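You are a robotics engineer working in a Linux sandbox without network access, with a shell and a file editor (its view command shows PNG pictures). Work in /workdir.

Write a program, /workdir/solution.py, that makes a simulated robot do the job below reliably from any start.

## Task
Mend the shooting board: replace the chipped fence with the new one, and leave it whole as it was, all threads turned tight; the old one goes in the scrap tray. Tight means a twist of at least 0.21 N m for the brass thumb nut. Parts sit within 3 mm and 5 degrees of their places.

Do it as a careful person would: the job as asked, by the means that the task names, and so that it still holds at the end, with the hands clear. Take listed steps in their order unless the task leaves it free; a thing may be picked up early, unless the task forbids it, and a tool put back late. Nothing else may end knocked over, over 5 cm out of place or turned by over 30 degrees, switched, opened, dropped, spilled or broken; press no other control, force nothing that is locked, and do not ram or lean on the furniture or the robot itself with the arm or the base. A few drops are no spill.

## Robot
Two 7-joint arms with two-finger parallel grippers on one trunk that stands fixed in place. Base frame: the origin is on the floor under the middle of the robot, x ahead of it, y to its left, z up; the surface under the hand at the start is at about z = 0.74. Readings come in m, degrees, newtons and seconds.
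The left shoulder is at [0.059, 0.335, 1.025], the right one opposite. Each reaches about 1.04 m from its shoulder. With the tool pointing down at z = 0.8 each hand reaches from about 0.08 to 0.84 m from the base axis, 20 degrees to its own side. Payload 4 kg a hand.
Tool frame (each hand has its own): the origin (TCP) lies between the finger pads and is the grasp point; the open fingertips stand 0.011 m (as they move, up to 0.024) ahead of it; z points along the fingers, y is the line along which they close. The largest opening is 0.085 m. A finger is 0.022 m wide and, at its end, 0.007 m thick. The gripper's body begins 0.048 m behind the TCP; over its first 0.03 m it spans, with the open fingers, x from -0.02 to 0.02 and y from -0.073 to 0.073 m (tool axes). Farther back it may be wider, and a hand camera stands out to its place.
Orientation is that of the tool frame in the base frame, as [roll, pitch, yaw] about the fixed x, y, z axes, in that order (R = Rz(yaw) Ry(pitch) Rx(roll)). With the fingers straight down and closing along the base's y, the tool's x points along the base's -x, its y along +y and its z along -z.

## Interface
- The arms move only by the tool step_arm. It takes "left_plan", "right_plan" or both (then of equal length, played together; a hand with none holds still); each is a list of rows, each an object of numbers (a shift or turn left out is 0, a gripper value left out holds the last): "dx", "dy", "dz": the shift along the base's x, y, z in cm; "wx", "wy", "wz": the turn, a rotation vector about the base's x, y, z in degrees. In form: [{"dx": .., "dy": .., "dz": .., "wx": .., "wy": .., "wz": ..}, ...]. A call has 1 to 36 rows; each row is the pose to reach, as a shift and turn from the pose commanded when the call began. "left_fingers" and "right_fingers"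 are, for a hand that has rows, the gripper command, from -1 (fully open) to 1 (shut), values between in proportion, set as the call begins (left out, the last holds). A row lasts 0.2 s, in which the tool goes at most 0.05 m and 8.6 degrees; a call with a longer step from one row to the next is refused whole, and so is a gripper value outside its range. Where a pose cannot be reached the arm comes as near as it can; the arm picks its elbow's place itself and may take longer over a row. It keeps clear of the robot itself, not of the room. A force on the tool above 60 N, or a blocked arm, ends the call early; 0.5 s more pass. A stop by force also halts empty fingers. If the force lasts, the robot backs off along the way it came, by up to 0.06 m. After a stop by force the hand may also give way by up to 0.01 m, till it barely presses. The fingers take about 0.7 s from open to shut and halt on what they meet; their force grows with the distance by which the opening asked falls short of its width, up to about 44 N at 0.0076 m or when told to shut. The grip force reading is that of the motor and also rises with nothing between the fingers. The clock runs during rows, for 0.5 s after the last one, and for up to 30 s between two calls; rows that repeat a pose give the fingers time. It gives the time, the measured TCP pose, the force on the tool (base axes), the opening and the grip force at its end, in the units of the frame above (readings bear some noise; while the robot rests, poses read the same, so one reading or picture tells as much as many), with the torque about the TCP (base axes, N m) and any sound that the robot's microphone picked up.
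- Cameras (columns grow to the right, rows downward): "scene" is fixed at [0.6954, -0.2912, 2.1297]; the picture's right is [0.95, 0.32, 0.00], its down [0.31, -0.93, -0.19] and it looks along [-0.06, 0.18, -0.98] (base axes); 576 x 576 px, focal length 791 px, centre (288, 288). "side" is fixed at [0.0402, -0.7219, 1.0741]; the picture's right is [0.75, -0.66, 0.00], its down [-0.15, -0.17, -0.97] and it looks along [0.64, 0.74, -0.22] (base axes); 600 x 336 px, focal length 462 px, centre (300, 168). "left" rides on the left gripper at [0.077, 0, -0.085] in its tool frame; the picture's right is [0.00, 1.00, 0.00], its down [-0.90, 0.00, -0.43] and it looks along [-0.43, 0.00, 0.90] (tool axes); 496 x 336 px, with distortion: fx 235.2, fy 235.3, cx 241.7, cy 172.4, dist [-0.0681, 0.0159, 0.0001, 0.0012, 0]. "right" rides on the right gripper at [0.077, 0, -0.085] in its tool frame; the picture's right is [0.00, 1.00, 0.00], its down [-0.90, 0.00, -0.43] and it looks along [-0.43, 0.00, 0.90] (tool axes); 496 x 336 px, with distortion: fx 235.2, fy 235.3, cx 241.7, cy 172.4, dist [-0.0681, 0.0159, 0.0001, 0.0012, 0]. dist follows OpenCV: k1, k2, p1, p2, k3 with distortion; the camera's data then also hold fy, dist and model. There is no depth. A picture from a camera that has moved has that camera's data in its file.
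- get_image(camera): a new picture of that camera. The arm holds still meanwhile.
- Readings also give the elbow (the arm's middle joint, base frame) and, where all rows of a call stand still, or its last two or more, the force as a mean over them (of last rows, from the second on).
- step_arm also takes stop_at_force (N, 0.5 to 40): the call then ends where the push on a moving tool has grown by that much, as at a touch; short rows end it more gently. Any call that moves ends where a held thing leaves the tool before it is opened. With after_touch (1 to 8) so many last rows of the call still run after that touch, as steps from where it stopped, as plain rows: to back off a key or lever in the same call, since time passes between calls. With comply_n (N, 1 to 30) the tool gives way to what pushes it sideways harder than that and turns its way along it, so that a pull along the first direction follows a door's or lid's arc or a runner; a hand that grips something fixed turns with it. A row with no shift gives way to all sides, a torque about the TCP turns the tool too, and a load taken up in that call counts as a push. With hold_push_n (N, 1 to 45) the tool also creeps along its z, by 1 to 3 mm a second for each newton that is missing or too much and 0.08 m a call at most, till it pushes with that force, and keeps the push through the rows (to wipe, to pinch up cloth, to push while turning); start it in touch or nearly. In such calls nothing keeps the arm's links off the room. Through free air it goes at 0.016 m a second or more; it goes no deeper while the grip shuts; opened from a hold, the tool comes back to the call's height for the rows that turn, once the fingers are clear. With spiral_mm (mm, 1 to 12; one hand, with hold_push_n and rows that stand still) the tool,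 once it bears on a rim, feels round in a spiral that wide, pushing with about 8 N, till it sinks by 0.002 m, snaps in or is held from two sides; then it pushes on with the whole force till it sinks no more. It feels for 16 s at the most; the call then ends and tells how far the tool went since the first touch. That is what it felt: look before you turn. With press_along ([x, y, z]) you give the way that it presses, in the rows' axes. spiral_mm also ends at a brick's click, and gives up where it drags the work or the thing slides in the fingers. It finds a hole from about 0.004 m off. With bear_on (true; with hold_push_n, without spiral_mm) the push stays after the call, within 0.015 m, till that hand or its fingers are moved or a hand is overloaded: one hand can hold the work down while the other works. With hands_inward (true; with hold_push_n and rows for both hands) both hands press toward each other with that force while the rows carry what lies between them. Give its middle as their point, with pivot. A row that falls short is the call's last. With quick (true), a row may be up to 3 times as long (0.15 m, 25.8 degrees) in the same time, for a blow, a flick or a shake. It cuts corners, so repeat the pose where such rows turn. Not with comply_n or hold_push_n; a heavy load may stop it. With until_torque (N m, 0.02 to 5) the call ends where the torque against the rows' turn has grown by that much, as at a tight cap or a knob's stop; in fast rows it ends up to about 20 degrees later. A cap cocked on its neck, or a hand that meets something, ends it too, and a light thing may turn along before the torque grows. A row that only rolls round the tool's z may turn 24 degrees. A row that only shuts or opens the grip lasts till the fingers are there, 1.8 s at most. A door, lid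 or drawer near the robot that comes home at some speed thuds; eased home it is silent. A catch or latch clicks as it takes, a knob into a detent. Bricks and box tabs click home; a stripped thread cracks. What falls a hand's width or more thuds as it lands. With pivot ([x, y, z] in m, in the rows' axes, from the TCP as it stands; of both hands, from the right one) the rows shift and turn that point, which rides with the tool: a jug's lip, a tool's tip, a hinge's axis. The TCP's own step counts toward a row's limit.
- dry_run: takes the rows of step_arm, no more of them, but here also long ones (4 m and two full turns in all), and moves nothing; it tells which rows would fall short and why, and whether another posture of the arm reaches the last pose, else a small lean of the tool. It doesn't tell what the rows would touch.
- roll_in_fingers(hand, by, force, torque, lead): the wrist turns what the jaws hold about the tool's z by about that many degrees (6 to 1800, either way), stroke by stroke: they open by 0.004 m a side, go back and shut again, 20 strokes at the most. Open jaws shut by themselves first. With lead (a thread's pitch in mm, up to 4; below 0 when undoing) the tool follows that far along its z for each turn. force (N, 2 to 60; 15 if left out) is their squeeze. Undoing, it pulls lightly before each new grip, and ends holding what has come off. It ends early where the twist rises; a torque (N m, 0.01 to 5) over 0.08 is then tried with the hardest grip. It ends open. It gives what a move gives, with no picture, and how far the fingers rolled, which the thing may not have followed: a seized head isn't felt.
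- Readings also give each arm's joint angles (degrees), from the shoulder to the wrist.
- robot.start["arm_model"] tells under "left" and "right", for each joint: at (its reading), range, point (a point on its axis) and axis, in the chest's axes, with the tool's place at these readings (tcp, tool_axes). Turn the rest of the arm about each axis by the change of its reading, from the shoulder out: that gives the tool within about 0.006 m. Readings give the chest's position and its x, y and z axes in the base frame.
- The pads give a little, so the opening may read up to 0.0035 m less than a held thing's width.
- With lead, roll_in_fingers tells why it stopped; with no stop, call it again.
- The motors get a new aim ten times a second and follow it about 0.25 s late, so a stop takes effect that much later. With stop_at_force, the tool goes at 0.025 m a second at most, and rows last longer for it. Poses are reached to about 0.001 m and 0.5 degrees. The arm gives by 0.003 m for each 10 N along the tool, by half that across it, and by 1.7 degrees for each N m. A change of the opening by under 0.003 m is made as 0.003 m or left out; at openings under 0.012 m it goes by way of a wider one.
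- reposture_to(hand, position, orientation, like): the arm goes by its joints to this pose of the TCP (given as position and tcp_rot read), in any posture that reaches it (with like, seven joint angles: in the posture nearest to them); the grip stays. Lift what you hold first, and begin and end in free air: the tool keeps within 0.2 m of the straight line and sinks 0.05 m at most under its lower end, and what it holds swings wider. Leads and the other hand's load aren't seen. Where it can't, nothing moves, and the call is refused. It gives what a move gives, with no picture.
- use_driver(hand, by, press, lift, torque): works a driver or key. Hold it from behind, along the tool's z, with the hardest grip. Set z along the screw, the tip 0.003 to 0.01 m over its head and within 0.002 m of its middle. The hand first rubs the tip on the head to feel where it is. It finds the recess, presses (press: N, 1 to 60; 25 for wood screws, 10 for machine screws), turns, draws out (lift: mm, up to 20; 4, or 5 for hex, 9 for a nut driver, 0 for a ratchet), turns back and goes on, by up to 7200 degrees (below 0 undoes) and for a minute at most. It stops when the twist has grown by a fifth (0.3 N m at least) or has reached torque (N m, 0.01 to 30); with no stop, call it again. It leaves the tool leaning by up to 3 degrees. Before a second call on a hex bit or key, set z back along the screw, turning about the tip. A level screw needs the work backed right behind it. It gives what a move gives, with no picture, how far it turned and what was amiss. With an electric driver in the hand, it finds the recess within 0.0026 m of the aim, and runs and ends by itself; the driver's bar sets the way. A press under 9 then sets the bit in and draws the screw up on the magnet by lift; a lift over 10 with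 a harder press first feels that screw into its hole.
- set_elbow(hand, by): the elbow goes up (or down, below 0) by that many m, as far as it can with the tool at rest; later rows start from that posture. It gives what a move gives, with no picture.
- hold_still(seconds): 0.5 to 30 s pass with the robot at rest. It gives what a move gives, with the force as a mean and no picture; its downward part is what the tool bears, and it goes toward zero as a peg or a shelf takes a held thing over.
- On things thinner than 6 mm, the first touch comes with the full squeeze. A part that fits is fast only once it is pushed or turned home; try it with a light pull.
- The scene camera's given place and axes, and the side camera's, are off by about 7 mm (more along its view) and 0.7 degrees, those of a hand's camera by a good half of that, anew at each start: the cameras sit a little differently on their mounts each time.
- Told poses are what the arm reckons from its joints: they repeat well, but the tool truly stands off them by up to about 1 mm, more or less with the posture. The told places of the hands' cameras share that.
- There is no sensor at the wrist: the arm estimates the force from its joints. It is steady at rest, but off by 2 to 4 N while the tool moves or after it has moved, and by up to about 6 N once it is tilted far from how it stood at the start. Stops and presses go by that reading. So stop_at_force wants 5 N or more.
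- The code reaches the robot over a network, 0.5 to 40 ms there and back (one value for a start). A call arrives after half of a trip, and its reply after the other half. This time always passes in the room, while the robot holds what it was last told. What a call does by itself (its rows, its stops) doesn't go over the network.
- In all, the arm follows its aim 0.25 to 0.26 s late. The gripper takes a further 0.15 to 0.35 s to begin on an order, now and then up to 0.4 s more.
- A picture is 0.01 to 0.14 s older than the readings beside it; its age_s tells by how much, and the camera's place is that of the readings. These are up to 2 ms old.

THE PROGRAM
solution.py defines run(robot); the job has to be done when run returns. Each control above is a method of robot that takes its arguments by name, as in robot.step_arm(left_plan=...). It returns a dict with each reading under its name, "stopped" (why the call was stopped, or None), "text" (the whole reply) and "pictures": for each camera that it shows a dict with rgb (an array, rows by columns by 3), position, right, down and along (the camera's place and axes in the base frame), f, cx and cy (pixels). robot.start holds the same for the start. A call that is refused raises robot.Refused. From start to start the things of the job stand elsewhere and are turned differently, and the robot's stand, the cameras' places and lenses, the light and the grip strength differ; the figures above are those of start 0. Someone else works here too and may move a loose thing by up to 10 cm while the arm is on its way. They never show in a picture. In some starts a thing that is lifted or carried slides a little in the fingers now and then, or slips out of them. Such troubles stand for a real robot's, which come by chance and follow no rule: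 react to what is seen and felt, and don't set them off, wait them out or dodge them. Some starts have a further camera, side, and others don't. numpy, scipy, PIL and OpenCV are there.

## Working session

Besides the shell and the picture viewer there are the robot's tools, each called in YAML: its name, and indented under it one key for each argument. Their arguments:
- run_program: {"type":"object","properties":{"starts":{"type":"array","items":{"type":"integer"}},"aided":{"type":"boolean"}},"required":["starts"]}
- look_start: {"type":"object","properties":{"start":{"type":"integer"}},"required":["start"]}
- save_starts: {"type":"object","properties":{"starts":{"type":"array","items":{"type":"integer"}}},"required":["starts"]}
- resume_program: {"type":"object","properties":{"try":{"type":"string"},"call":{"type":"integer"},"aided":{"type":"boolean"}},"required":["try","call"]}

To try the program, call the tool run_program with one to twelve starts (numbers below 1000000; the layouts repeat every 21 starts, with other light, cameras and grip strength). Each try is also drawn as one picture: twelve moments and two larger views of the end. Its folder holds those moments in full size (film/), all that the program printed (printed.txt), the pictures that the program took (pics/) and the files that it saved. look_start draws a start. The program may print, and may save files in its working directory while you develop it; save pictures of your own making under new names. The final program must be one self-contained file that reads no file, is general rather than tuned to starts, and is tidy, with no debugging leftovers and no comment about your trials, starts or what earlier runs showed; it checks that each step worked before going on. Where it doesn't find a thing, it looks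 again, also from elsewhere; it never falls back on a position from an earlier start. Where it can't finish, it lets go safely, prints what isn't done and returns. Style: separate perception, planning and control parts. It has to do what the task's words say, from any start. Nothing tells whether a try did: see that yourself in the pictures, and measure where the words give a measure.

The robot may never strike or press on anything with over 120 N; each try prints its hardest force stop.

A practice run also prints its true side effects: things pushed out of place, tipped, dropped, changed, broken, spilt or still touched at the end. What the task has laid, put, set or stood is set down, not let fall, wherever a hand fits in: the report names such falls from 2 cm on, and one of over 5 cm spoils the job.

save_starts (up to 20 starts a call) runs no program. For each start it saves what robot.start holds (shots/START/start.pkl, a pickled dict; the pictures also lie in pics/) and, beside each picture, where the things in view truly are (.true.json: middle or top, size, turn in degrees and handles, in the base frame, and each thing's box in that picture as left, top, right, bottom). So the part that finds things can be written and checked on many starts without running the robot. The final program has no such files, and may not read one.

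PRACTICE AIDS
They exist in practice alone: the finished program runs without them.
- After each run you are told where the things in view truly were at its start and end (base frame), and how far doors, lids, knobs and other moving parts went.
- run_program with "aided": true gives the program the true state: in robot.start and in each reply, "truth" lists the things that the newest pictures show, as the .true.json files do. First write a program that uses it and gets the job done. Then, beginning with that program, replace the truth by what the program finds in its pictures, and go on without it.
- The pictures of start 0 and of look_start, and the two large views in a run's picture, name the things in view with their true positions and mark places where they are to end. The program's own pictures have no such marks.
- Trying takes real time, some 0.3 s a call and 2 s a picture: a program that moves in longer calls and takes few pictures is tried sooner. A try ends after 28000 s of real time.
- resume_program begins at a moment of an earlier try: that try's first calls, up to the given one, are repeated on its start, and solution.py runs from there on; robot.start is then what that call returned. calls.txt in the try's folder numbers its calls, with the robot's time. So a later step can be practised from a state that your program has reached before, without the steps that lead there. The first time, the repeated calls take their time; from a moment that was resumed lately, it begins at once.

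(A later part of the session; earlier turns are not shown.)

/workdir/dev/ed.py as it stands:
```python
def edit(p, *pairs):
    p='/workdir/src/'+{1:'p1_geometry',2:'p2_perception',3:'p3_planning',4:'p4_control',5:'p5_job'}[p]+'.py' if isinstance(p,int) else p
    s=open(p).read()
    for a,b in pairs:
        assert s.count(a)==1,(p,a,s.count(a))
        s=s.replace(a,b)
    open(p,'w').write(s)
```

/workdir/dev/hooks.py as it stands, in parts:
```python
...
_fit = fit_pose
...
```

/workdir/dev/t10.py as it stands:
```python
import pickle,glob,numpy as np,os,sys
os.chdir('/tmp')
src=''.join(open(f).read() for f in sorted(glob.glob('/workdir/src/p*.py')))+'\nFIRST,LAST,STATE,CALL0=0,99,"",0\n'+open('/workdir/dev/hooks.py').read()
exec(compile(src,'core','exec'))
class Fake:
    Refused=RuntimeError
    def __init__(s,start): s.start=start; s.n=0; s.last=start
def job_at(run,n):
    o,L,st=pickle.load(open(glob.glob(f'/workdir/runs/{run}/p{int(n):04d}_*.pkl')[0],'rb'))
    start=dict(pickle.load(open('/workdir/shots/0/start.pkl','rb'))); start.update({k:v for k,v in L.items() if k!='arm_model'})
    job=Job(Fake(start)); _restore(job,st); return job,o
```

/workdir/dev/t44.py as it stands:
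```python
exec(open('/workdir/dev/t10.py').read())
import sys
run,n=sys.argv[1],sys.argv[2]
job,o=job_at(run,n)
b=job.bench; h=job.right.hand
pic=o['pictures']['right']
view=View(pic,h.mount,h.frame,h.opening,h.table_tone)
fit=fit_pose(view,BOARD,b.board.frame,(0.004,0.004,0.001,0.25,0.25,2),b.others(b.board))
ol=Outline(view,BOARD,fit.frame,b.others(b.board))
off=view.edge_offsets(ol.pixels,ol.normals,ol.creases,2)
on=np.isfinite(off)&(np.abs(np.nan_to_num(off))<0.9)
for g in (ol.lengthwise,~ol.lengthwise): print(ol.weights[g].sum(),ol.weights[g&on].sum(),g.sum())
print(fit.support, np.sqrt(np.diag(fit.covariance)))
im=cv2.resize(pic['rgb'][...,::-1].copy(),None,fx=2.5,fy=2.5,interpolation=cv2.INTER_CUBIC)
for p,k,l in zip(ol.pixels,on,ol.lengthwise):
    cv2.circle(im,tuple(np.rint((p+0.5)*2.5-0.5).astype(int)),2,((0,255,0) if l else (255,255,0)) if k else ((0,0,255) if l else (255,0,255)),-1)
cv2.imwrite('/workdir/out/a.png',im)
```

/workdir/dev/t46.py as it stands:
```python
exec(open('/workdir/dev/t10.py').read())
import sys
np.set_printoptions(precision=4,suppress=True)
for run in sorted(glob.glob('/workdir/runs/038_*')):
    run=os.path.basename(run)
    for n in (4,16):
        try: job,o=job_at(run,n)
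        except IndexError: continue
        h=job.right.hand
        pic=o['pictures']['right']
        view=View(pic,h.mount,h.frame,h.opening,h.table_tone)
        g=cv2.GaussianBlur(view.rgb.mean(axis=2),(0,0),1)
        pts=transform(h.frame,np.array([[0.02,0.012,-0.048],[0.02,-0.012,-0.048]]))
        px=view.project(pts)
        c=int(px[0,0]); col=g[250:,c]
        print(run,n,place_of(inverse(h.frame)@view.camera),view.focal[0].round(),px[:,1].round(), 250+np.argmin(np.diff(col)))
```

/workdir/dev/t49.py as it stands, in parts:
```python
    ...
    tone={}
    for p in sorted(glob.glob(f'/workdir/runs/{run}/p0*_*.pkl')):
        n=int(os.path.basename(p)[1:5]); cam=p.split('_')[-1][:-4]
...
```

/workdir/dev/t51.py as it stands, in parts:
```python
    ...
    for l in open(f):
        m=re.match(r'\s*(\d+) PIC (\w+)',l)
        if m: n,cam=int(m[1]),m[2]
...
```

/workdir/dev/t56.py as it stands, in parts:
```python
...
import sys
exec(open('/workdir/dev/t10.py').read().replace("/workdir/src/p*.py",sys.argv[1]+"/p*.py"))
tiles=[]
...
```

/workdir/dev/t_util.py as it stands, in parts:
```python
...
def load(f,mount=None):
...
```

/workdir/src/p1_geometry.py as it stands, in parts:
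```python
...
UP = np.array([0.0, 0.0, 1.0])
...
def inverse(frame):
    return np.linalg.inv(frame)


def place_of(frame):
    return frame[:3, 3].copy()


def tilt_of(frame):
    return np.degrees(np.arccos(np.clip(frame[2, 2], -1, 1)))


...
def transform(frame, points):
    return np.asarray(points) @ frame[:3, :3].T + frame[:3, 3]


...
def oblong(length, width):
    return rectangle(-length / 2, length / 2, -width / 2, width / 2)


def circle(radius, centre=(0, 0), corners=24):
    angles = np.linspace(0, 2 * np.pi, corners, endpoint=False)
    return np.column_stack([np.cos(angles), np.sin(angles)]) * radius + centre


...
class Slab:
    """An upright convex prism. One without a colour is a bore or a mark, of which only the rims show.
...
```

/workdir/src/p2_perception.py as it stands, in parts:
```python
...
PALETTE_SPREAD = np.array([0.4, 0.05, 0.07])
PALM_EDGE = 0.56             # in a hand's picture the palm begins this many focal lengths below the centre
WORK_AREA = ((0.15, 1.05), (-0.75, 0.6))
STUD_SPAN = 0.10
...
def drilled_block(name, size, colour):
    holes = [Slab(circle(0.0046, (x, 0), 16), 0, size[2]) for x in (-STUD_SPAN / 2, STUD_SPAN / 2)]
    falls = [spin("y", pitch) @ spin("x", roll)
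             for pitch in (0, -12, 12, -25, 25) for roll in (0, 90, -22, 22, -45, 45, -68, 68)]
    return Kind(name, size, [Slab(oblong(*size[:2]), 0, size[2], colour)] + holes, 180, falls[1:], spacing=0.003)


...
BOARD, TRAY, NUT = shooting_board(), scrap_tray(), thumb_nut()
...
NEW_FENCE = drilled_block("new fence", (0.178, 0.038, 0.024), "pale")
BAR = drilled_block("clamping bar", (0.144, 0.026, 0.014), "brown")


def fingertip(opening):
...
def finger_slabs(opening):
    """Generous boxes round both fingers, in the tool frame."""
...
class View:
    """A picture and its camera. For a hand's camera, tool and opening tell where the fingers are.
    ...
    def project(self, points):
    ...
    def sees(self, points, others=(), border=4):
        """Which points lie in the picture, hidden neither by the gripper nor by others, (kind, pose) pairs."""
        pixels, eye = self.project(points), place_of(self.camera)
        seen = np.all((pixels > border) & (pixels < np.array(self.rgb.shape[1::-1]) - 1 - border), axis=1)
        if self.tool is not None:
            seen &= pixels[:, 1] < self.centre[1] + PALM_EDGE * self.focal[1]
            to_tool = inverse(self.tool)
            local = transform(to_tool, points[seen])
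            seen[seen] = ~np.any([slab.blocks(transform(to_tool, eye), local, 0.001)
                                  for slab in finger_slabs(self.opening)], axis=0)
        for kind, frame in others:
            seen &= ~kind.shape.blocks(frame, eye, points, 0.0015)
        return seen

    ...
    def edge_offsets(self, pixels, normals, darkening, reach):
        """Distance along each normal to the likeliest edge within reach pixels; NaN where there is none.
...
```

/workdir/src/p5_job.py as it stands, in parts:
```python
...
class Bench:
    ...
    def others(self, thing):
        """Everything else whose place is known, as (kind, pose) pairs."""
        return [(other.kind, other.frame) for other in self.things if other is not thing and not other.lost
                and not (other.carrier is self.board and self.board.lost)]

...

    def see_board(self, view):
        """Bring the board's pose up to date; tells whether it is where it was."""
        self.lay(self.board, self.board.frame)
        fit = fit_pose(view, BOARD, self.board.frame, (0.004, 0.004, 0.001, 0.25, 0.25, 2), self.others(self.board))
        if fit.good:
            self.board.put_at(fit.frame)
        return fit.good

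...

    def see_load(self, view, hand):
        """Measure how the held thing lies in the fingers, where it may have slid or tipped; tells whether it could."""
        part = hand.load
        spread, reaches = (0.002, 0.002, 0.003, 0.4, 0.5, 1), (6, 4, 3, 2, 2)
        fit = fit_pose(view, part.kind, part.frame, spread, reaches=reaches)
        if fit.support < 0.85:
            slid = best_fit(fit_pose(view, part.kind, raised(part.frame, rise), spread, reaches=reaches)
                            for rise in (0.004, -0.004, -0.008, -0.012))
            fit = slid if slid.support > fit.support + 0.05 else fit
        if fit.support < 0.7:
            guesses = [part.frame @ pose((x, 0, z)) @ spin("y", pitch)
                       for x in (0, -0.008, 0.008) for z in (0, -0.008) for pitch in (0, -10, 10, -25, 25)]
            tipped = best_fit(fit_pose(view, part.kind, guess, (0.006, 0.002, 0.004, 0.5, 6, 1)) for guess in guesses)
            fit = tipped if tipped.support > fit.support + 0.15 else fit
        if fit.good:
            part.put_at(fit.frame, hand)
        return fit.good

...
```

View /workdir/out/a.png

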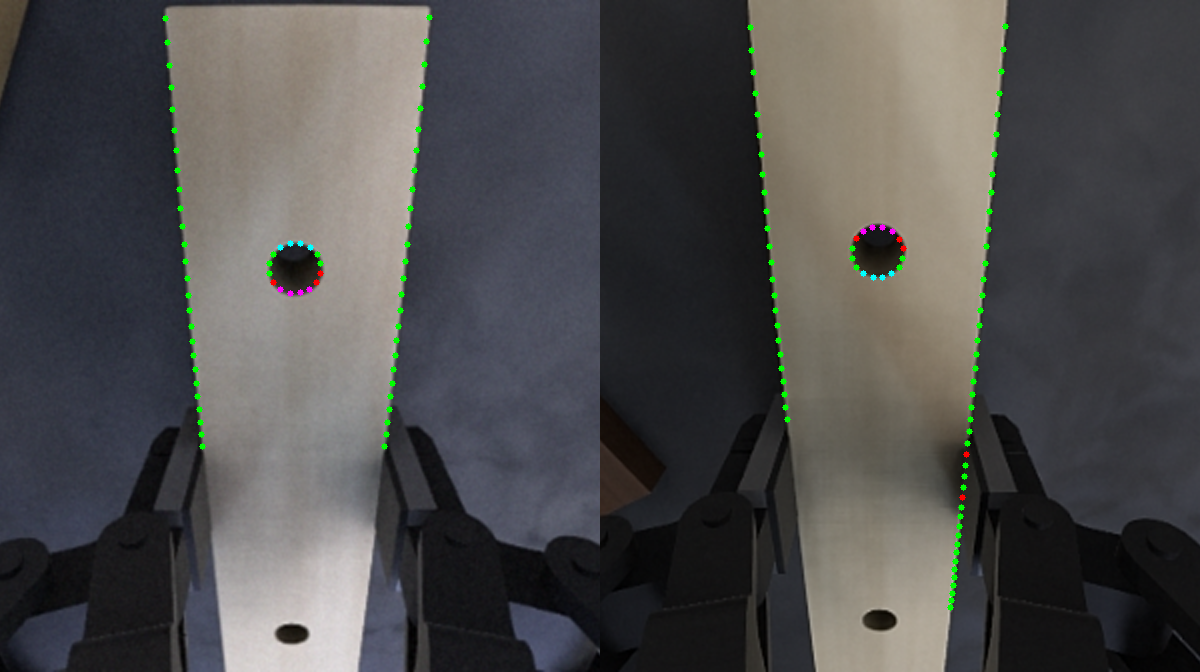

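```bash
cd /workdir; cat > dev/t57.py <<'EOF'
# hole radius from held parts
exec(open('/workdir/dev/t10.py').read())
import collections
np.set_printoptions(precision=2,suppress=True)
R=collections.defaultdict(list)
for f in sorted(glob.glob('/workdir/runs/04[257]*/log.txt')):
    run=f.split('/')[-2]; done=collections.Counter()
    for p in sorted(glob.glob(f'/workdir/runs/{run}/p0*_*.pkl')):
        n=int(os.path.basename(p)[1:5]); cam=p.split('_')[-1][:-4]
        if cam=='scene': continue
        st=pickle.load(open(p,'rb'))[2]; i=st['hands'][cam][3]
        if i is None or done[i]>=2: continue
        done[i]+=1
        job,o=job_at(run,n); h=getattr(job,cam).hand; part=h.load; kind=part.kind
        view=View(o['pictures'][cam],h.mount,h.frame,h.opening,None)
        fit=_fit(view,kind,part.frame,(0.002, 0.002, 0.003, 0.4, 0.5, 1), reaches=(6, 4, 3, 2, 2))
        if fit.lengthwise_support<0.8 or tilt_of(fit.frame)>5: continue
        r0=0.0044 if kind is NUT else 0.0046
        a=np.linspace(0,2*np.pi,32,endpoint=False); d=np.column_stack([np.cos(a),np.sin(a),0*a])
        c=max(([x,0,kind.height] for x in ((0,) if kind is NUT else (-0.05,0.05))),key=lambda c:-view.project(transform(fit.frame,[c]))[0,1])
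        P=view.project(transform(fit.frame,c+d*r0)); Q=view.project(transform(fit.frame,c+d*(r0+1e-4)))
        T=np.roll(P,-1,0)-np.roll(P,1,0); N=T[:,::-1]*(1,-1); N/=np.linalg.norm(N,axis=1)[:,None]; N*=np.sign(((Q-P)*N).sum(1))[:,None]
        off=view.edge_offsets(P,N,np.zeros(32,bool),3)/(((Q-P)*N).sum(1)/0.1)
        both=(off[:16]+off[16:])/2
        if np.isfinite(both).sum()>10: R[kind.name].append((r0*1e3+np.nanmedian(both[[0,1,15,2,14]]),r0*1e3+np.nanmedian(both[6:11])))
for k,v in R.items(): print(k,len(v),'along',np.nanpercentile(np.array(v)[:,0],[5,25,50,75,95]),'across',np.nanpercentile(np.array(v)[:,1],[5,25,50,75,95]))
EOF
python3 dev/t57.py 2>&1 | tail; sed -i "s/runs\/038_\*/runs\/047_*/" dev/t46.py; python3 dev/t46.py | awk 'NR%2==0'
```

```text
thumb nut 117 along [4.28 4.32 4.36 4.39 4.42] across [4.18 4.29 4.33 4.35 4.39]
clamping bar 62 along [4.59 4.65 4.69 4.74 4.8 ] across [4.58 4.74 4.77 4.82 4.85]
chipped fence 57 along [4.39 4.69 4.73 4.77 4.82] across [4.48 4.74 4.77 4.79 4.83]
new fence 60 along [4.66 4.7  4.73 4.75 4.77] across [4.7  4.73 4.74 4.75 4.79]
047_start127 16 [ 0.0754  0.0004 -0.0848] 235.0 [309. 309.] 333
047_start128 16 [ 0.0756  0.0003 -0.085 ] 235.0 [311. 311.] 311
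047_start129 16 [ 0.0789  0.002  -0.0836] 235.0 [323. 322.] 250
047_start130 16 [ 0.0737 -0.0024 -0.078 ] 235.0 [334. 334.] 274
047_start131 16 [ 0.0716 -0.     -0.0793] 235.0 [323. 323.] 300
047_start132 16 [ 0.0777 -0.0012 -0.0866] 235.0 [307. 308.] 327
047_start133 16 [ 0.0749 -0.0009 -0.0816] 235.0 [320. 321.] 299
047_start137 4 [ 0.0775 -0.0006 -0.0838] 235.0 [319. 319.] 324
047_start142 4 [ 0.0764 -0.0012 -0.0842] 235.0 [314. 314.] 302
047_start145 4 [ 0.0758 -0.0009 -0.0847] 235.0 [311. 311.] 314
047_start147 4 [ 0.076   0.0008 -0.0846] 235.0 [312. 311.] 322
```

```bash
cd /workdir; cat > dev/t58.py <<'EOF'
exec(open('/workdir/dev/t10.py').read())
np.set_printoptions(precision=4,suppress=True)
tiles=[]
for f in sorted(glob.glob('/workdir/runs/04[257]*/log.txt')):
    run=f.split('/')[-2]
    for p in sorted(glob.glob(f'/workdir/runs/{run}/p0*_right.pkl')):
        st=pickle.load(open(p,'rb'))[2]
        if st['hands']['right'][3]!=3: continue
        job,o=job_at(run,int(os.path.basename(p)[1:5])); h=job.right.hand
        pic=o['pictures']['right']; view=View(pic,h.mount,h.frame,h.opening,None)
        px=view.project(transform(h.frame,np.array([[0.02,0,-0.048]])))[0]
        c=int(px[0]); col=view.rgb[270:,c-14:c+15].mean(axis=2); col=np.percentile(col,90,axis=1)
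        dark=np.flatnonzero(col<0.4*col[:10].mean())
        print(run,place_of(inverse(h.frame)@view.camera),round(pic['f']),round(pic['cy']),'geom',px[1].round(),'seen',270+dark[0] if len(dark) else None,'mask',round(view.centre[1]+PALM_EDGE*view.focal[1]))
        im=cv2.resize(pic['rgb'][250:,180:310,::-1].copy(),None,fx=2,fy=2); cv2.circle(im,(int((px[0]-180)*2),int((px[1]-250)*2)),3,(0,0,255),-1); cv2.putText(im,run[9:],(2,14),0,0.5,(0,255,255)); tiles.append(im)
        break
tiles+= [0*tiles[0]]*(-len(tiles)%6)
cv2.imwrite('/workdir/out/a.png',np.vstack([np.hstack(tiles[i:i+6]) for i in range(0,len(tiles),6)]))
EOF
python3 dev/t58.py
```

```text
042_start117 [ 0.0755  0.0006 -0.0826] 235 172 geom 317.0 seen None mask 304
042_start126 [ 0.0758  0.0005 -0.0877] 235 172 geom 299.0 seen None mask 304
042_start127 [ 0.076  -0.0006 -0.085 ] 235 172 geom 309.0 seen None mask 304
042_start135 [ 0.0769 -0.0013 -0.0847] 235 172 geom 315.0 seen None mask 304
042_start76 [ 0.0789  0.0011 -0.0907] 235 172 geom 297.0 seen 331 mask 304
042_start80 [ 0.076  -0.0027 -0.0889] 235 172 geom 296.0 seen 333 mask 304
042_start87 [ 0.08   -0.0013 -0.087 ] 235 172 geom 313.0 seen None mask 304
042_start88 [ 0.0706  0.0005 -0.0852] 235 172 geom 296.0 seen None mask 304
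042_start90 [ 0.0809  0.0003 -0.0854] 235 172 geom 320.0 seen None mask 304
042_start93 [ 0.0808  0.0027 -0.0916] 235 172 geom 299.0 seen 328 mask 304
042_start96 [ 0.0761  0.0001 -0.0928] 235 172 geom 283.0 seen 321 mask 304
042_start97 [ 0.0713  0.0026 -0.0839] 235 172 geom 301.0 seen None mask 304
045_start136 [ 0.0764 -0.0005 -0.075 ] 235 172 geom 355.0 seen None mask 304
045_start138 [ 0.0772  0.0005 -0.0841] 235 172 geom 319.0 seen None mask 304
045_start139 [ 0.0805  0.0023 -0.0887] 235 172 geom 306.0 seen None mask 304
045_start140 [ 0.0797  0.0016 -0.0856] 235 172 geom 316.0 seen None mask 304
045_start141 [ 0.0786  0.0002 -0.092 ] 235 172 geom 293.0 seen 327 mask 304
045_start143 [ 0.0739  0.0024 -0.0815] 235 172 geom 321.0 seen None mask 304
045_start146 [ 0.0757  0.0006 -0.0822] 235 172 geom 322.0 seen None mask 304
047_start127 [ 0.0755 -0.0007 -0.0846] 235 172 geom 310.0 seen None mask 304
047_start128 [ 0.0752  0.0014 -0.085 ] 235 172 geom 311.0 seen None mask 304
047_start129 [ 0.0784  0.001  -0.0836] 235 172 geom 323.0 seen None mask 304
047_start130 [ 0.0738 -0.0023 -0.0778] 235 172 geom 335.0 seen None mask 304
047_start131 [ 0.0704 -0.0002 -0.0799] 235 172 geom 318.0 seen None mask 304
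047_start132 [ 0.0761 -0.0013 -0.0865] 235 172 geom 305.0 seen None mask 304
047_start133 [ 0.0743 -0.0007 -0.0816] 235 172 geom 320.0 seen None mask 304
047_start134 [ 0.0775 -0.     -0.0867] 235 172 geom 307.0 seen None mask 304
047_start137 [ 0.0738 -0.0029 -0.0818] 235 172 geom 318.0 seen None mask 304
047_start142 [ 0.0784 -0.0012 -0.0824] 235 172 geom 327.0 seen None mask 304
047_start145 [ 0.0779  0.001  -0.0819] 235 172 geom 328.0 seen None mask 304
047_start147 [ 0.0731 -0.0007 -0.0856] 235 172 geom 301.0 seen None mask 304
```

View /workdir/out/a.png

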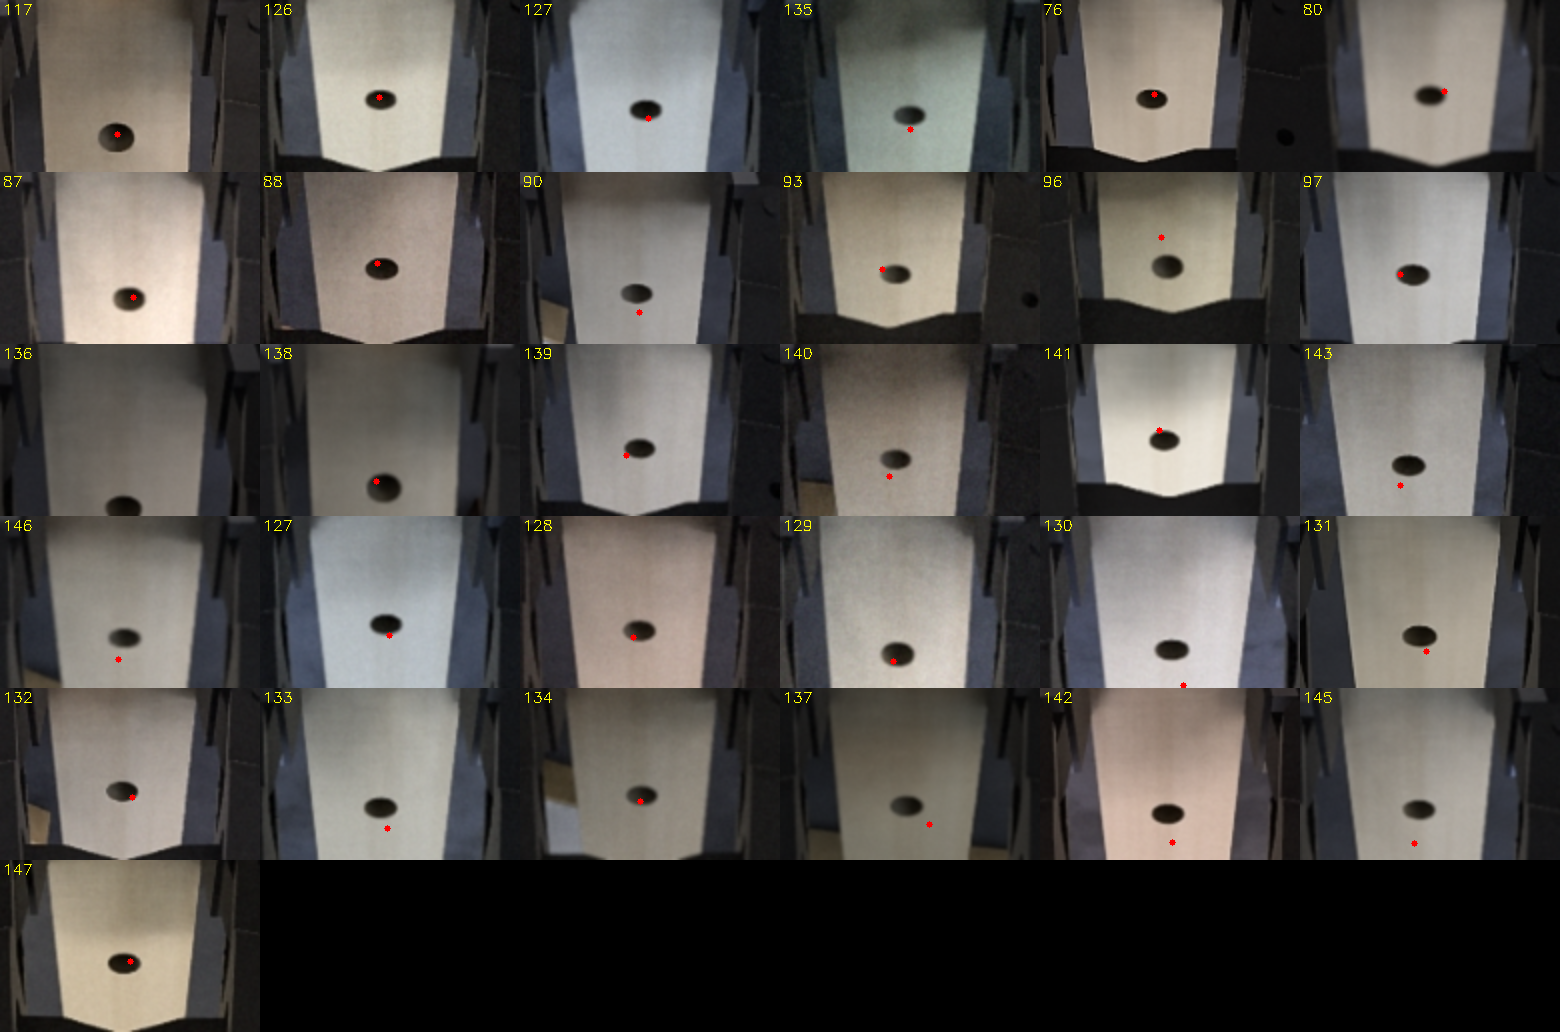

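```bash
cd /workdir; cat > dev/t59.py <<'EOF'
exec(open('/workdir/dev/t10.py').read())
D=[]
for f in sorted(glob.glob('/workdir/runs/0[34]*/log.txt')):
    run=f.split('/')[-2]
    if run<'032': continue
    for p in sorted(glob.glob(f'/workdir/runs/{run}/p0*_right.pkl')):
        st=pickle.load(open(p,'rb'))[2]
        if st['hands']['right'][3]!=3: continue
        job,o=job_at(run,int(os.path.basename(p)[1:5])); h=job.right.hand
        pic=o['pictures']['right']; view=View(pic,h.mount,h.frame,h.opening,None)
        c=int(view.project(transform(h.frame,np.array([[0.0,0,0.0]])))[0,0])
        rows=[]
        for d in (-20,20):
            col=view.rgb[280:,c+d-1:c+d+2].mean(axis=(1,2)); dark=np.flatnonzero(col<0.4*col[:10].mean())
            if len(dark) and dark[0]>10 and col[dark[0]:].max()<0.45*col[:10].mean(): rows.append(280+dark[0])
        if rows: D.append((view,h.frame,min(rows),run))
        break
def res(v): return [vw.project(transform(fr,[[v[0],0,v[1]]]))[0,1]-r for vw,fr,r,_ in D]
r=least_squares(res,[0.02,-0.055],x_scale=0.001,loss='soft_l1'); print(len(D),r.x,np.round(r.fun))
for v in ((0.02,-0.052),(0.02,-0.053),(0.02,-0.054),(0.03,-0.058),(0.035,-0.061),(0.038,-0.062)): print(v,np.percentile(res(v),[0,10,50,90,100]).round(1))
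EOF
python3 dev/t59.py
```

```text
40 [-0.0103468  -0.03796577] [ 1.  1. -1.  6.  5.  3. -0. -2. -4.  4.  5.  4.  3. -4.  4.  3. -0. -0.
 -2.  0.  1. -3. -4.  3. -1. -0. -4. -5.  4. -0. -3.  0. -3. -4.  3. -1.
  0.  2.  1. -0.]
(0.02, -0.052) [-21.9 -20.2 -15.3 -10.3  -8.6]
(0.02, -0.053) [-17.7 -16.1 -11.6  -6.7  -4.4]
(0.02, -0.054) [-13.6 -12.1  -7.7  -3.   -0.1]
(0.03, -0.058) [-25.8 -23.7 -17.9 -12.   -8.9]
(0.035, -0.061) [-29.3 -27.1 -19.6 -13.1  -9.1]
(0.038, -0.062) [-35.3 -33.1 -24.7 -18.1 -14.1]
```

```bash
cd /workdir; python3 - <<'EOF'
exec(open('/workdir/dev/ed.py').read())
edit(2,
("PALM_EDGE = 0.56             # in a hand's picture the palm begins this many focal lengths below the centre\n",""),
("            seen &= pixels[:, 1] < self.centre[1] + PALM_EDGE * self.focal[1]\n",""),
("for slab in finger_slabs(self.opening)], axis=0)","for slab in (PALM, *finger_slabs(self.opening))], axis=0)"),
('''BAR = drilled_block("clamping bar", (0.144, 0.026, 0.014), "brown")
''','''BAR = drilled_block("clamping bar", (0.144, 0.026, 0.014), "brown")
PALM = Slab(oblong(0.04, 0.08), -0.09, -0.055)    # in the tool frame
'''),
("circle(0.0046, (x, 0), 16)","circle(0.00484, (x, 0), 16)"))
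EOF
grep -n "0.0046\|PALM\|finger_slabs" src/*.py; python3 dev/t56.py /workdir/src 047_start130:288 047_start131:261 047_start130:294 047_start131:267
cat > dev/t60.py <<'EOF'
# t60.py SRC OUT: support of the routine fits (load, board, lying) in every logged picture
import sys,re
exec(open('/workdir/dev/t10.py').read().replace("/workdir/src/p*.py",sys.argv[1]+"/p*.py"))
_LOG=open('/dev/null','w'); fit_pose=_fit
out={}
for f in sorted(glob.glob('/workdir/runs/04[257]*/log.txt')):
    run=f.split('/')[-2]; n=None; tone={}; todo={}
    for l in open(f):
        m=re.match(r'\s*(\d+) PIC (\w+)',l)
        if m: n,cam=int(m[1]),m[2]
        m=re.match(r'\s+fit (see_load|see_board) ',l)
        if m and cam!='scene': todo.setdefault((n,cam),set()).add(m[1])
    for (n,cam),what in todo.items():
        job,o=job_at(run,n); h=getattr(job,cam).hand; b=job.bench
        view=View(o['pictures'][cam],h.mount,h.frame,h.opening,tone.get(cam)); tone[cam]=view.table_tone
        if 'see_load' in what and h.load is not None:
            F=_fit(view,h.load.kind,h.load.frame,(0.002, 0.002, 0.003, 0.4, 0.5, 1), reaches=(6, 4, 3, 2, 2))
            ok=b.see_load(view,h)
            T=[x for x in o.get('truth',[]) if 'centre' in x]
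            e=min((transform(h.load.frame,UP*h.load.kind.height/2)-x['centre'] for x in T),key=np.linalg.norm)
            out[run,n,h.load.kind.name]=(F.support,ok,e,F.colour)
        if 'see_board' in what:
            F=_fit(view,BOARD,b.board.frame,(0.004, 0.004, 0.001, 0.25, 0.25, 2), b.others(b.board))
            out[run,n,'board']=(F.support,F.good,place_of(F.frame)-place_of(b.board.frame),F.colour)
pickle.dump(out,open(sys.argv[2],'wb')); print(len(out))
EOF
rm -rf old/src_048; cp -r src old/src_048
(OMP_NUM_THREADS=1 python3 dev/t60.py /workdir/old/src_043 /workdir/out/l_old.pkl &  OMP_NUM_THREADS=1 python3 dev/t60.py /workdir/old/src_048 /workdir/out/l_new.pkl; wait)
```

```text
src/p2_perception.py:89:PALM = Slab(oblong(0.04, 0.08), -0.09, -0.055)    # in the tool frame
src/p2_perception.py:97:def finger_slabs(opening):
src/p2_perception.py:168:                                  for slab in (PALM, *finger_slabs(self.opening))], axis=0)
src/p3_planning.py:36:    for slabs, spacing in ((finger_slabs(millimetres / 1000), 0.008), (body[:1], 0.01), (body[1:], 0.025)):
047_start130:288 f 235 s1.00 l1.00 [(np.float64(72.0), np.float64(72.0), np.int64(72)), (np.float64(16.0), np.float64(16.0), np.int64(16))]
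047_start131:261 f 235 s0.98 l0.98 [(np.float64(93.0), np.float64(91.0), np.int64(93)), (np.float64(16.0), np.float64(16.0), np.int64(16))]
047_start130:294 f 235 s1.00 l1.00 [(np.float64(71.0), np.float64(71.0), np.int64(71)), (np.float64(16.0), np.float64(16.0), np.int64(16))]
047_start131:267 f 235 s1.00 l1.00 [(np.float64(94.0), np.float64(94.0), np.int64(94)), (np.float64(16.0), np.float64(16.0), np.int64(16))]
1851
1851
```

```bash
cd /workdir; cat > dev/t61.py <<'EOF'
import pickle,numpy as np
np.set_printoptions(precision=2,suppress=True,linewidth=200)
A=pickle.load(open('/workdir/out/l_old.pkl','rb')); B=pickle.load(open('/workdir/out/l_new.pkl','rb'))
for name in sorted({k[2] for k in A}):
    K=[k for k in A if k[2]==name]
    for tag,D in (('old',A),('new',B)):
        s=np.array([D[k][0] for k in K]); e=np.array([np.linalg.norm(D[k][2][:2]) for k in K])*1e3
        print(name,tag,len(K),'support',np.percentile(s,[0,1,5,25,50]),'not ok',sum(not D[k][1] for k in K),'xy err',np.percentile(e,[50,95,99,100]))
    print('   lowest new:',[(k[0][2:],k[1],round(B[k][0],2),round(A[k][0],2),bool(B[k][1])) for k in sorted(K,key=lambda k:B[k][0])[:9]])
EOF
python3 dev/t61.py | sed 's/np.float64//g'
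```

```text
board old 714 support [0.42 0.7  0.81 0.95 0.98] not ok 2 xy err [0.29 1.8  2.74 4.02]
board new 714 support [0.42 0.7  0.82 0.95 0.98] not ok 2 xy err [0.29 1.8  2.74 4.02]
   lowest new: [('7_start130', 349, (0.42), (0.42), False), ('7_start130', 563, (0.44), (0.44), False), ('2_start117', 348, (0.69), (0.69), True), ('2_start135', 357, (0.69), (0.69), True), ('5_start138', 542, (0.7), (0.7), True), ('5_start138', 548, (0.7), (0.7), True), ('7_start142', 426, (0.7), (0.7), True), ('5_start138', 546, (0.7), (0.7), True), ('7_start142', 422, (0.71), (0.71), True)]
chipped fence old 160 support [0.   0.   0.15 0.86 0.92] not ok 9 xy err [1.06 2.43 2.92 2.98]
chipped fence new 160 support [0.   0.   0.17 0.93 0.96] not ok 10 xy err [1.04 2.42 2.95 2.98]
   lowest new: [('7_start130', 183, (0.0), (0.0), False), ('7_start130', 185, (0.0), (0.0), False), ('7_start130', 187, (0.0), (0.0), False), ('7_start130', 189, (0.0), (0.0), False), ('7_start130', 191, (0.0), (0.0), False), ('7_start130', 193, (0.0), (0.0), False), ('7_start147', 212, (0.11), (0.12), True), ('5_start141', 229, (0.12), (0.12), False), ('7_start129', 318, (0.18), (0.15), True)]
clamping bar old 203 support [0.5  0.71 0.76 0.83 0.89] not ok 0 xy err [1.34 2.35 2.58 2.6 ]
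clamping bar new 203 support [0.5  0.8  0.85 0.91 0.94] not ok 0 xy err [1.34 2.39 2.7  3.04]
   lowest new: [('7_start142', 201, (0.5), (0.5), True), ('5_start136', 445, (0.78), (0.76), True), ('5_start140', 340, (0.8), (0.85), True), ('5_start140', 321, (0.82), (0.82), True), ('2_start90', 305, (0.82), (0.77), True), ('2_start90', 307, (0.82), (0.75), True), ('2_start80', 280, (0.84), (0.84), True), ('5_start136', 243, (0.85), (0.71), True), ('7_start127', 350, (0.85), (0.82), True)]
new fence old 310 support [0.   0.   0.5  0.5  0.83] not ok 119 xy err [1.12 2.03 2.4  2.58]
new fence new 310 support [0.   0.   0.88 0.97 0.99] not ok 10 xy err [1.1  2.04 2.41 2.63]
   lowest new: [('7_start130', 396, (0.0), (0.12), False), ('7_start130', 398, (0.0), (0.0), False), ('7_start131', 390, (0.0), (0.0), False), ('7_start131', 392, (0.0), (0.0), False), ('7_start131', 394, (0.0), (0.0), False), ('7_start130', 400, (0.12), (0.12), False), ('7_start130', 402, (0.12), (0.12), False), ('7_start130', 392, (0.38), (0.5), False), ('7_start130', 394, (0.38), (0.38), True)]
thumb nut old 464 support [0.24 0.78 0.86 0.93 0.96] not ok 0 xy err [1.47 2.55 3.25 9.83]
thumb nut new 464 support [0.24 0.78 0.86 0.93 0.96] not ok 0 xy err [1.47 2.55 3.25 9.83]
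   lowest new: [('5_start146', 516, (0.24), (0.24), True), ('5_start143', 485, (0.33), (0.33), True), ('5_start141', 485, (0.73), (0.73), True), ('7_start134', 424, (0.77), (0.77), True), ('7_start145', 441, (0.78), (0.78), True), ('2_start80', 139, (0.78), (0.78), True), ('5_start136', 226, (0.8), (0.8), True), ('5_start136', 479, (0.8), (0.8), True), ('7_start128', 85, (0.81), (0.81), True)]
```

```bash
cd /workdir; python3 dev/t56.py /workdir/src 047_start130:183 047_start130:392 047_start131:390 | sed 's/np.float64//g'; cp out/a.png out/b.png; python3 dev/t44.py 047_start130 349; grep -E -B12 "^ (183|392) PIC" runs/047_start130/log.txt | cut -c1-190;  grep -E -A14 "^ (349) PIC" runs/047_start130/log.txt | cut -c1-190
```

```text
047_start130:183 f 235 s0.00 l0.88 [((80.0), (72.0), np.int64(80)), ((0.0), (0.0), np.int64(0))]
047_start130:392 f 235 s0.38 l0.99 [((74.0), (73.0), np.int64(74)), ((8.0), (4.0), np.int64(8))]
047_start131:390 f 235 s0.00 l0.96 [((92.0), (88.0), np.int64(92)), ((0.0), (0.0), np.int64(0))]
53.1 22.1 66
84.0 84.0 86
0.416195856873823 [9.27840465e-05 3.17902488e-04 2.66992934e-04 1.67455238e-01
 2.15751617e-01 4.37923741e-02]
       fit see_lying chipped fence s0.98 c0.99/0.09 m[620.0,-5.9,791.4] y-0.7 t90 d[1.4,0.6,-0.4,0.0,0.8,-0.1]
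       fit settled chipped fence s0.97 c0.99/0.08 m[620.0,-5.9,791.7] y-0.7 t90 d[-0.2,0.0,-0.1,0.1,0.5,-0.0]
 176 404s r _inject<travel<find n2 p[619.8,-6.0,863.3] h-1 e[-0.2,-0.1,0.5,-0.1,0.2,-0.2] F[-0.2,0.7,-1.7] Tz0.01 o64.0/0 q[28,55,-3,51,2,73,-32]  
 177 PIC right new[457,-234,752]/-60/0 bar[620,-101,779]/-90/0 nut[579,35,780]/-40/0 nut[649,35,780]/-39/0 chi[620,-6,791]/89/90 board[590,35,781]/-90/0 tray[595,297,756]/-90/0
       fit is_seen_at chipped fence s0.19 c0.03/0.54 m[618.2,-36.1,784.1] y1.0 t0 d[-1.3,-1.4,-0.5,0.0,0.1,0.5]
       fit see_lying chipped fence s0.97 c0.99/0.06 m[619.8,-5.9,791.2] y-0.7 t90 d[-0.2,0.0,-0.6,0.1,0.9,-0.0]
       fit settled chipped fence s0.97 c0.99/0.06 m[619.8,-5.9,791.6] y-0.7 t90 d[-0.3,0.0,-0.2,0.1,0.5,-0.0]
 178 412s r _inject<travel<reach_down n25 p[620.0,-6.0,849.1] h179 e[0.0,-0.1,-0.0,0.0,0.1,0.1] F[-0.8,0.2,-0.8] Tz-0.05 o42.0/0 q[16,61,-39,51,35,76,132]  
 179 414s r _inject<move<reach_down n9 p[620.6,-5.8,814.1] h179 e[0.6,0.1,0.2,0.0,0.1,0.0] F[0.1,1.6,0.0] Tz-0.08 o42.0/0 q[16,63,-38,53,36,72,131]  
 180 416s r _inject<set_fingers<grip n1 p[620.6,-5.9,814.3] h179 e[0.6,-0.0,0.4,-0.1,0.1,0.0] F[0.0,1.3,0.4] Tz-0.1 o24.1/35 q[16,63,-38,53,36,72,131]  
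 181 417s r _inject<lift<take n1 p[620.6,-5.9,814.3] h179 e[0.0,0.0,0.0,-0.1,0.1,0.0] F[0.0,1.7,0.3] Tz-0.08 o24.1/35 q[16,63,-38,53,36,72,131]  
 182 421s r _inject<move<lift n18 p[621.1,-5.8,898.9] h179 e[0.5,0.1,0.8,0.0,0.1,0.0] F[-0.7,0.7,-2.4] Tz-0.19 o24.1/34 q[17,59,-39,46,33,82,134]  
 183 PIC right new[457,-234,752]/-60/0 bar[620,-101,779]/-90/0 nut[579,35,780]/-40/0 nut[649,35,780]/-39/0 chi[621,-6,876]/90/90 board[590,35,781]/-90/0 tray[595,297,756]/-90/0
--
       fit settled new fence s0.97 c1.00/0.04 m[618.2,-13.9,789.9] y0.7 t90 d[0.2,-0.4,-1.1,0.1,0.0,-0.1]
       discover new fence s0.97 c1.00/0.04 m[618.0,-14.0,791.0] y0.7 t90 5.2s
 385 743s r _inject<travel<find n8 p[617.7,-13.2,861.2] h1 e[-0.3,0.8,-0.8,-0.0,0.1,0.2] F[-0.8,1.0,-0.6] Tz0.07 o64.0/0 q[31,54,4,53,-3,72,-26]  
 386 PIC right new[620,-14,791]/71/90 bar[622,-117,779]/-85/0 nut[579,35,780]/-39/0 nut[649,35,780]/-38/0 chi[596,297,758]/-90/0 board[590,35,781]/-90/0 tray[595,297,756]/-90/0
       fit is_seen_at new fence s0.09 c0.49/0.45 m[620.6,-34.6,784.3] y0.0 t0 d[-0.1,1.4,0.3,0.0,0.2,0.0]
       fit see_lying new fence s0.97 c1.00/0.01 m[619.8,-13.5,792.0] y0.8 t90 d[1.8,0.5,1.0,-0.0,0.4,0.1]
       fit settled new fence s0.97 c1.00/0.01 m[619.8,-13.5,792.0] y0.8 t90 d[0.5,0.0,1.0,-0.0,0.3,0.0]
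 387 747s r _inject<travel<reach_down n2 p[619.5,-13.7,848.6] h1 e[0.2,-0.2,0.3,0.0,-0.1,0.1] F[-1.4,0.9,1.2] Tz-0.12 o42.0/0 q[31,55,4,54,-3,70,-26]  
 388 749s r _inject<move<reach_down n9 p[619.8,-13.7,813.0] h1 e[0.5,-0.2,-0.1,-0.0,0.0,0.1] F[-1.4,0.1,0.0] Tz0.04 o42.0/0 q[31,57,4,56,-4,66,-26]  
 389 751s r _inject<set_fingers<grip n1 p[619.8,-13.7,813.2] h1 e[0.5,-0.2,0.1,0.0,-0.1,-0.0] F[-1.1,0.3,0.2] Tz-0.01 o24.1/35 q[31,57,4,56,-4,66,-26]  
 390 752s r _inject<lift<take n1 p[619.8,-13.7,813.3] h1 e[0.0,0.0,0.1,0.0,-0.1,0.1] F[-1.4,1.4,1.5] Tz-0.1 o24.1/35 q[31,57,4,56,-4,66,-26]  
 391 756s r _inject<move<lift n18 p[619.8,-13.4,897.4] h1 e[0.0,0.3,0.3,0.0,-0.1,0.1] F[-0.6,2.8,-1.6] Tz-0.04 o24.1/34 q[31,53,4,50,-3,77,-26]  
 392 PIC right new[620,-14,875]/80/90 bar[622,-117,779]/-85/0 nut[579,35,780]/-39/0 nut[649,35,780]/-38/0 chi[596,297,758]/-90/0 board[590,35,781]/-90/0 tray[595,297,756]/-90/0
 349 PIC right new[621,-37,867]/90/180 bar[622,-117,779]/-85/0 nut[579,35,780]/-40/0 nut[649,35,780]/-39/0 chi[596,297,758]/-90/0 board[590,35,781]/-90/0 tray[595,297,756]/-90/0
       fit see_load new fence s0.90 c0.98/0.12 m[620.8,-36.3,867.9] y180.0 t0 d[0.1,-0.0,0.3,0.0,-0.0,-0.0]
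       fit see_board shooting board s0.42 c0.98/0.00 m[588.3,35.5,756.5] y0.4 t0 d[-2.3,1.5,0.5,-0.0,0.0,0.4]
 350 686s r _inject<lift<line_up n1 p[618.5,-36.6,881.9] h-0 e[-0.1,-0.1,-0.3,-0.1,0.1,-0.0] F[0.4,0.1,-0.7] Tz-0.07 o38.1/35 q[34,46,9,66,-3,60,-26]  
 351 687s r _inject<move<lift n2 p[618.5,-36.6,882.0] h-0 e[-0.1,-0.1,-0.2,-0.1,0.1,-0.0] F[0.7,0.2,-0.8] Tz-0.08 o38.1/35 q[34,46,9,66,-3,60,-26]  
 352 PIC right new[621,-37,867]/89/180 bar[622,-117,779]/-85/0 nut[579,35,780]/-40/0 nut[649,35,780]/-39/0 chi[596,297,758]/-90/0 board[590,35,781]/-90/0 tray[595,297,756]/-90/0
       fit see_load new fence s0.95 c1.00/0.06 m[620.8,-36.4,867.8] y179.9 t0 d[0.0,0.1,-0.0,0.0,0.0,-0.0]
!!!! Trouble('the board has moved')
 353 688s l _inject<travel<park n2 p[384.2,335.2,1035.0] h0 e[0.1,0.0,-0.5,0.2,-0.1,0.0] F[-0.4,-1.5,-0.7] Tz-0.09 o85.1/0 q[7,14,10,94,-1,86,3]  
 354 688s r _inject<lift<empty n1 p[618.5,-36.6,882.0] h-0 e[0.0,0.0,-0.2,-0.1,0.1,-0.0] F[0.8,0.3,-0.8] Tz-0.07 o38.1/35 q[34,46,9,66,-3,60,-26]  
 355 689s r _inject<move<lift n2 p[618.5,-36.6,882.0] h-0 e[0.0,0.0,-0.2,-0.1,0.1,-0.0] F[0.8,0.2,-0.5] Tz-0.07 o38.1/35 q[34,46,9,66,-3,60,-26]  
 356 PIC right new[621,-37,867]/89/180 bar[622,-117,779]/-85/0 nut[579,35,780]/-40/0 nut[649,35,780]/-39/0 chi[596,297,758]/-90/0 board[590,35,781]/-90/0 tray[595,297,756]/-90/0
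       fit see_load new fence s0.90 c1.00/0.10 m[620.8,-36.4,867.8] y179.9 t0 d[-0.0,-0.0,0.0,0.0,-0.0,0.0]
 357 693s r _inject<travel<carry_over n11 p[616.1,97.6,832.2] h-0 e[-0.1,-0.5,0.2,0.1,0.0,-0.0] F[-0.1,1.8,-2.2] Tz-0.1 o38.1/35 q[43,60,10,46,-4,67,-37]  
 358 PIC right new[619,98,817]/90/180 bar[622,-117,779]/-85/0 nut[579,35,780]/-40/0 nut[649,35,780]/-39/0 chi[596,297,758]/-90/0 board[590,35,781]/-90/0 tray[595,297,756]/-90/0
```

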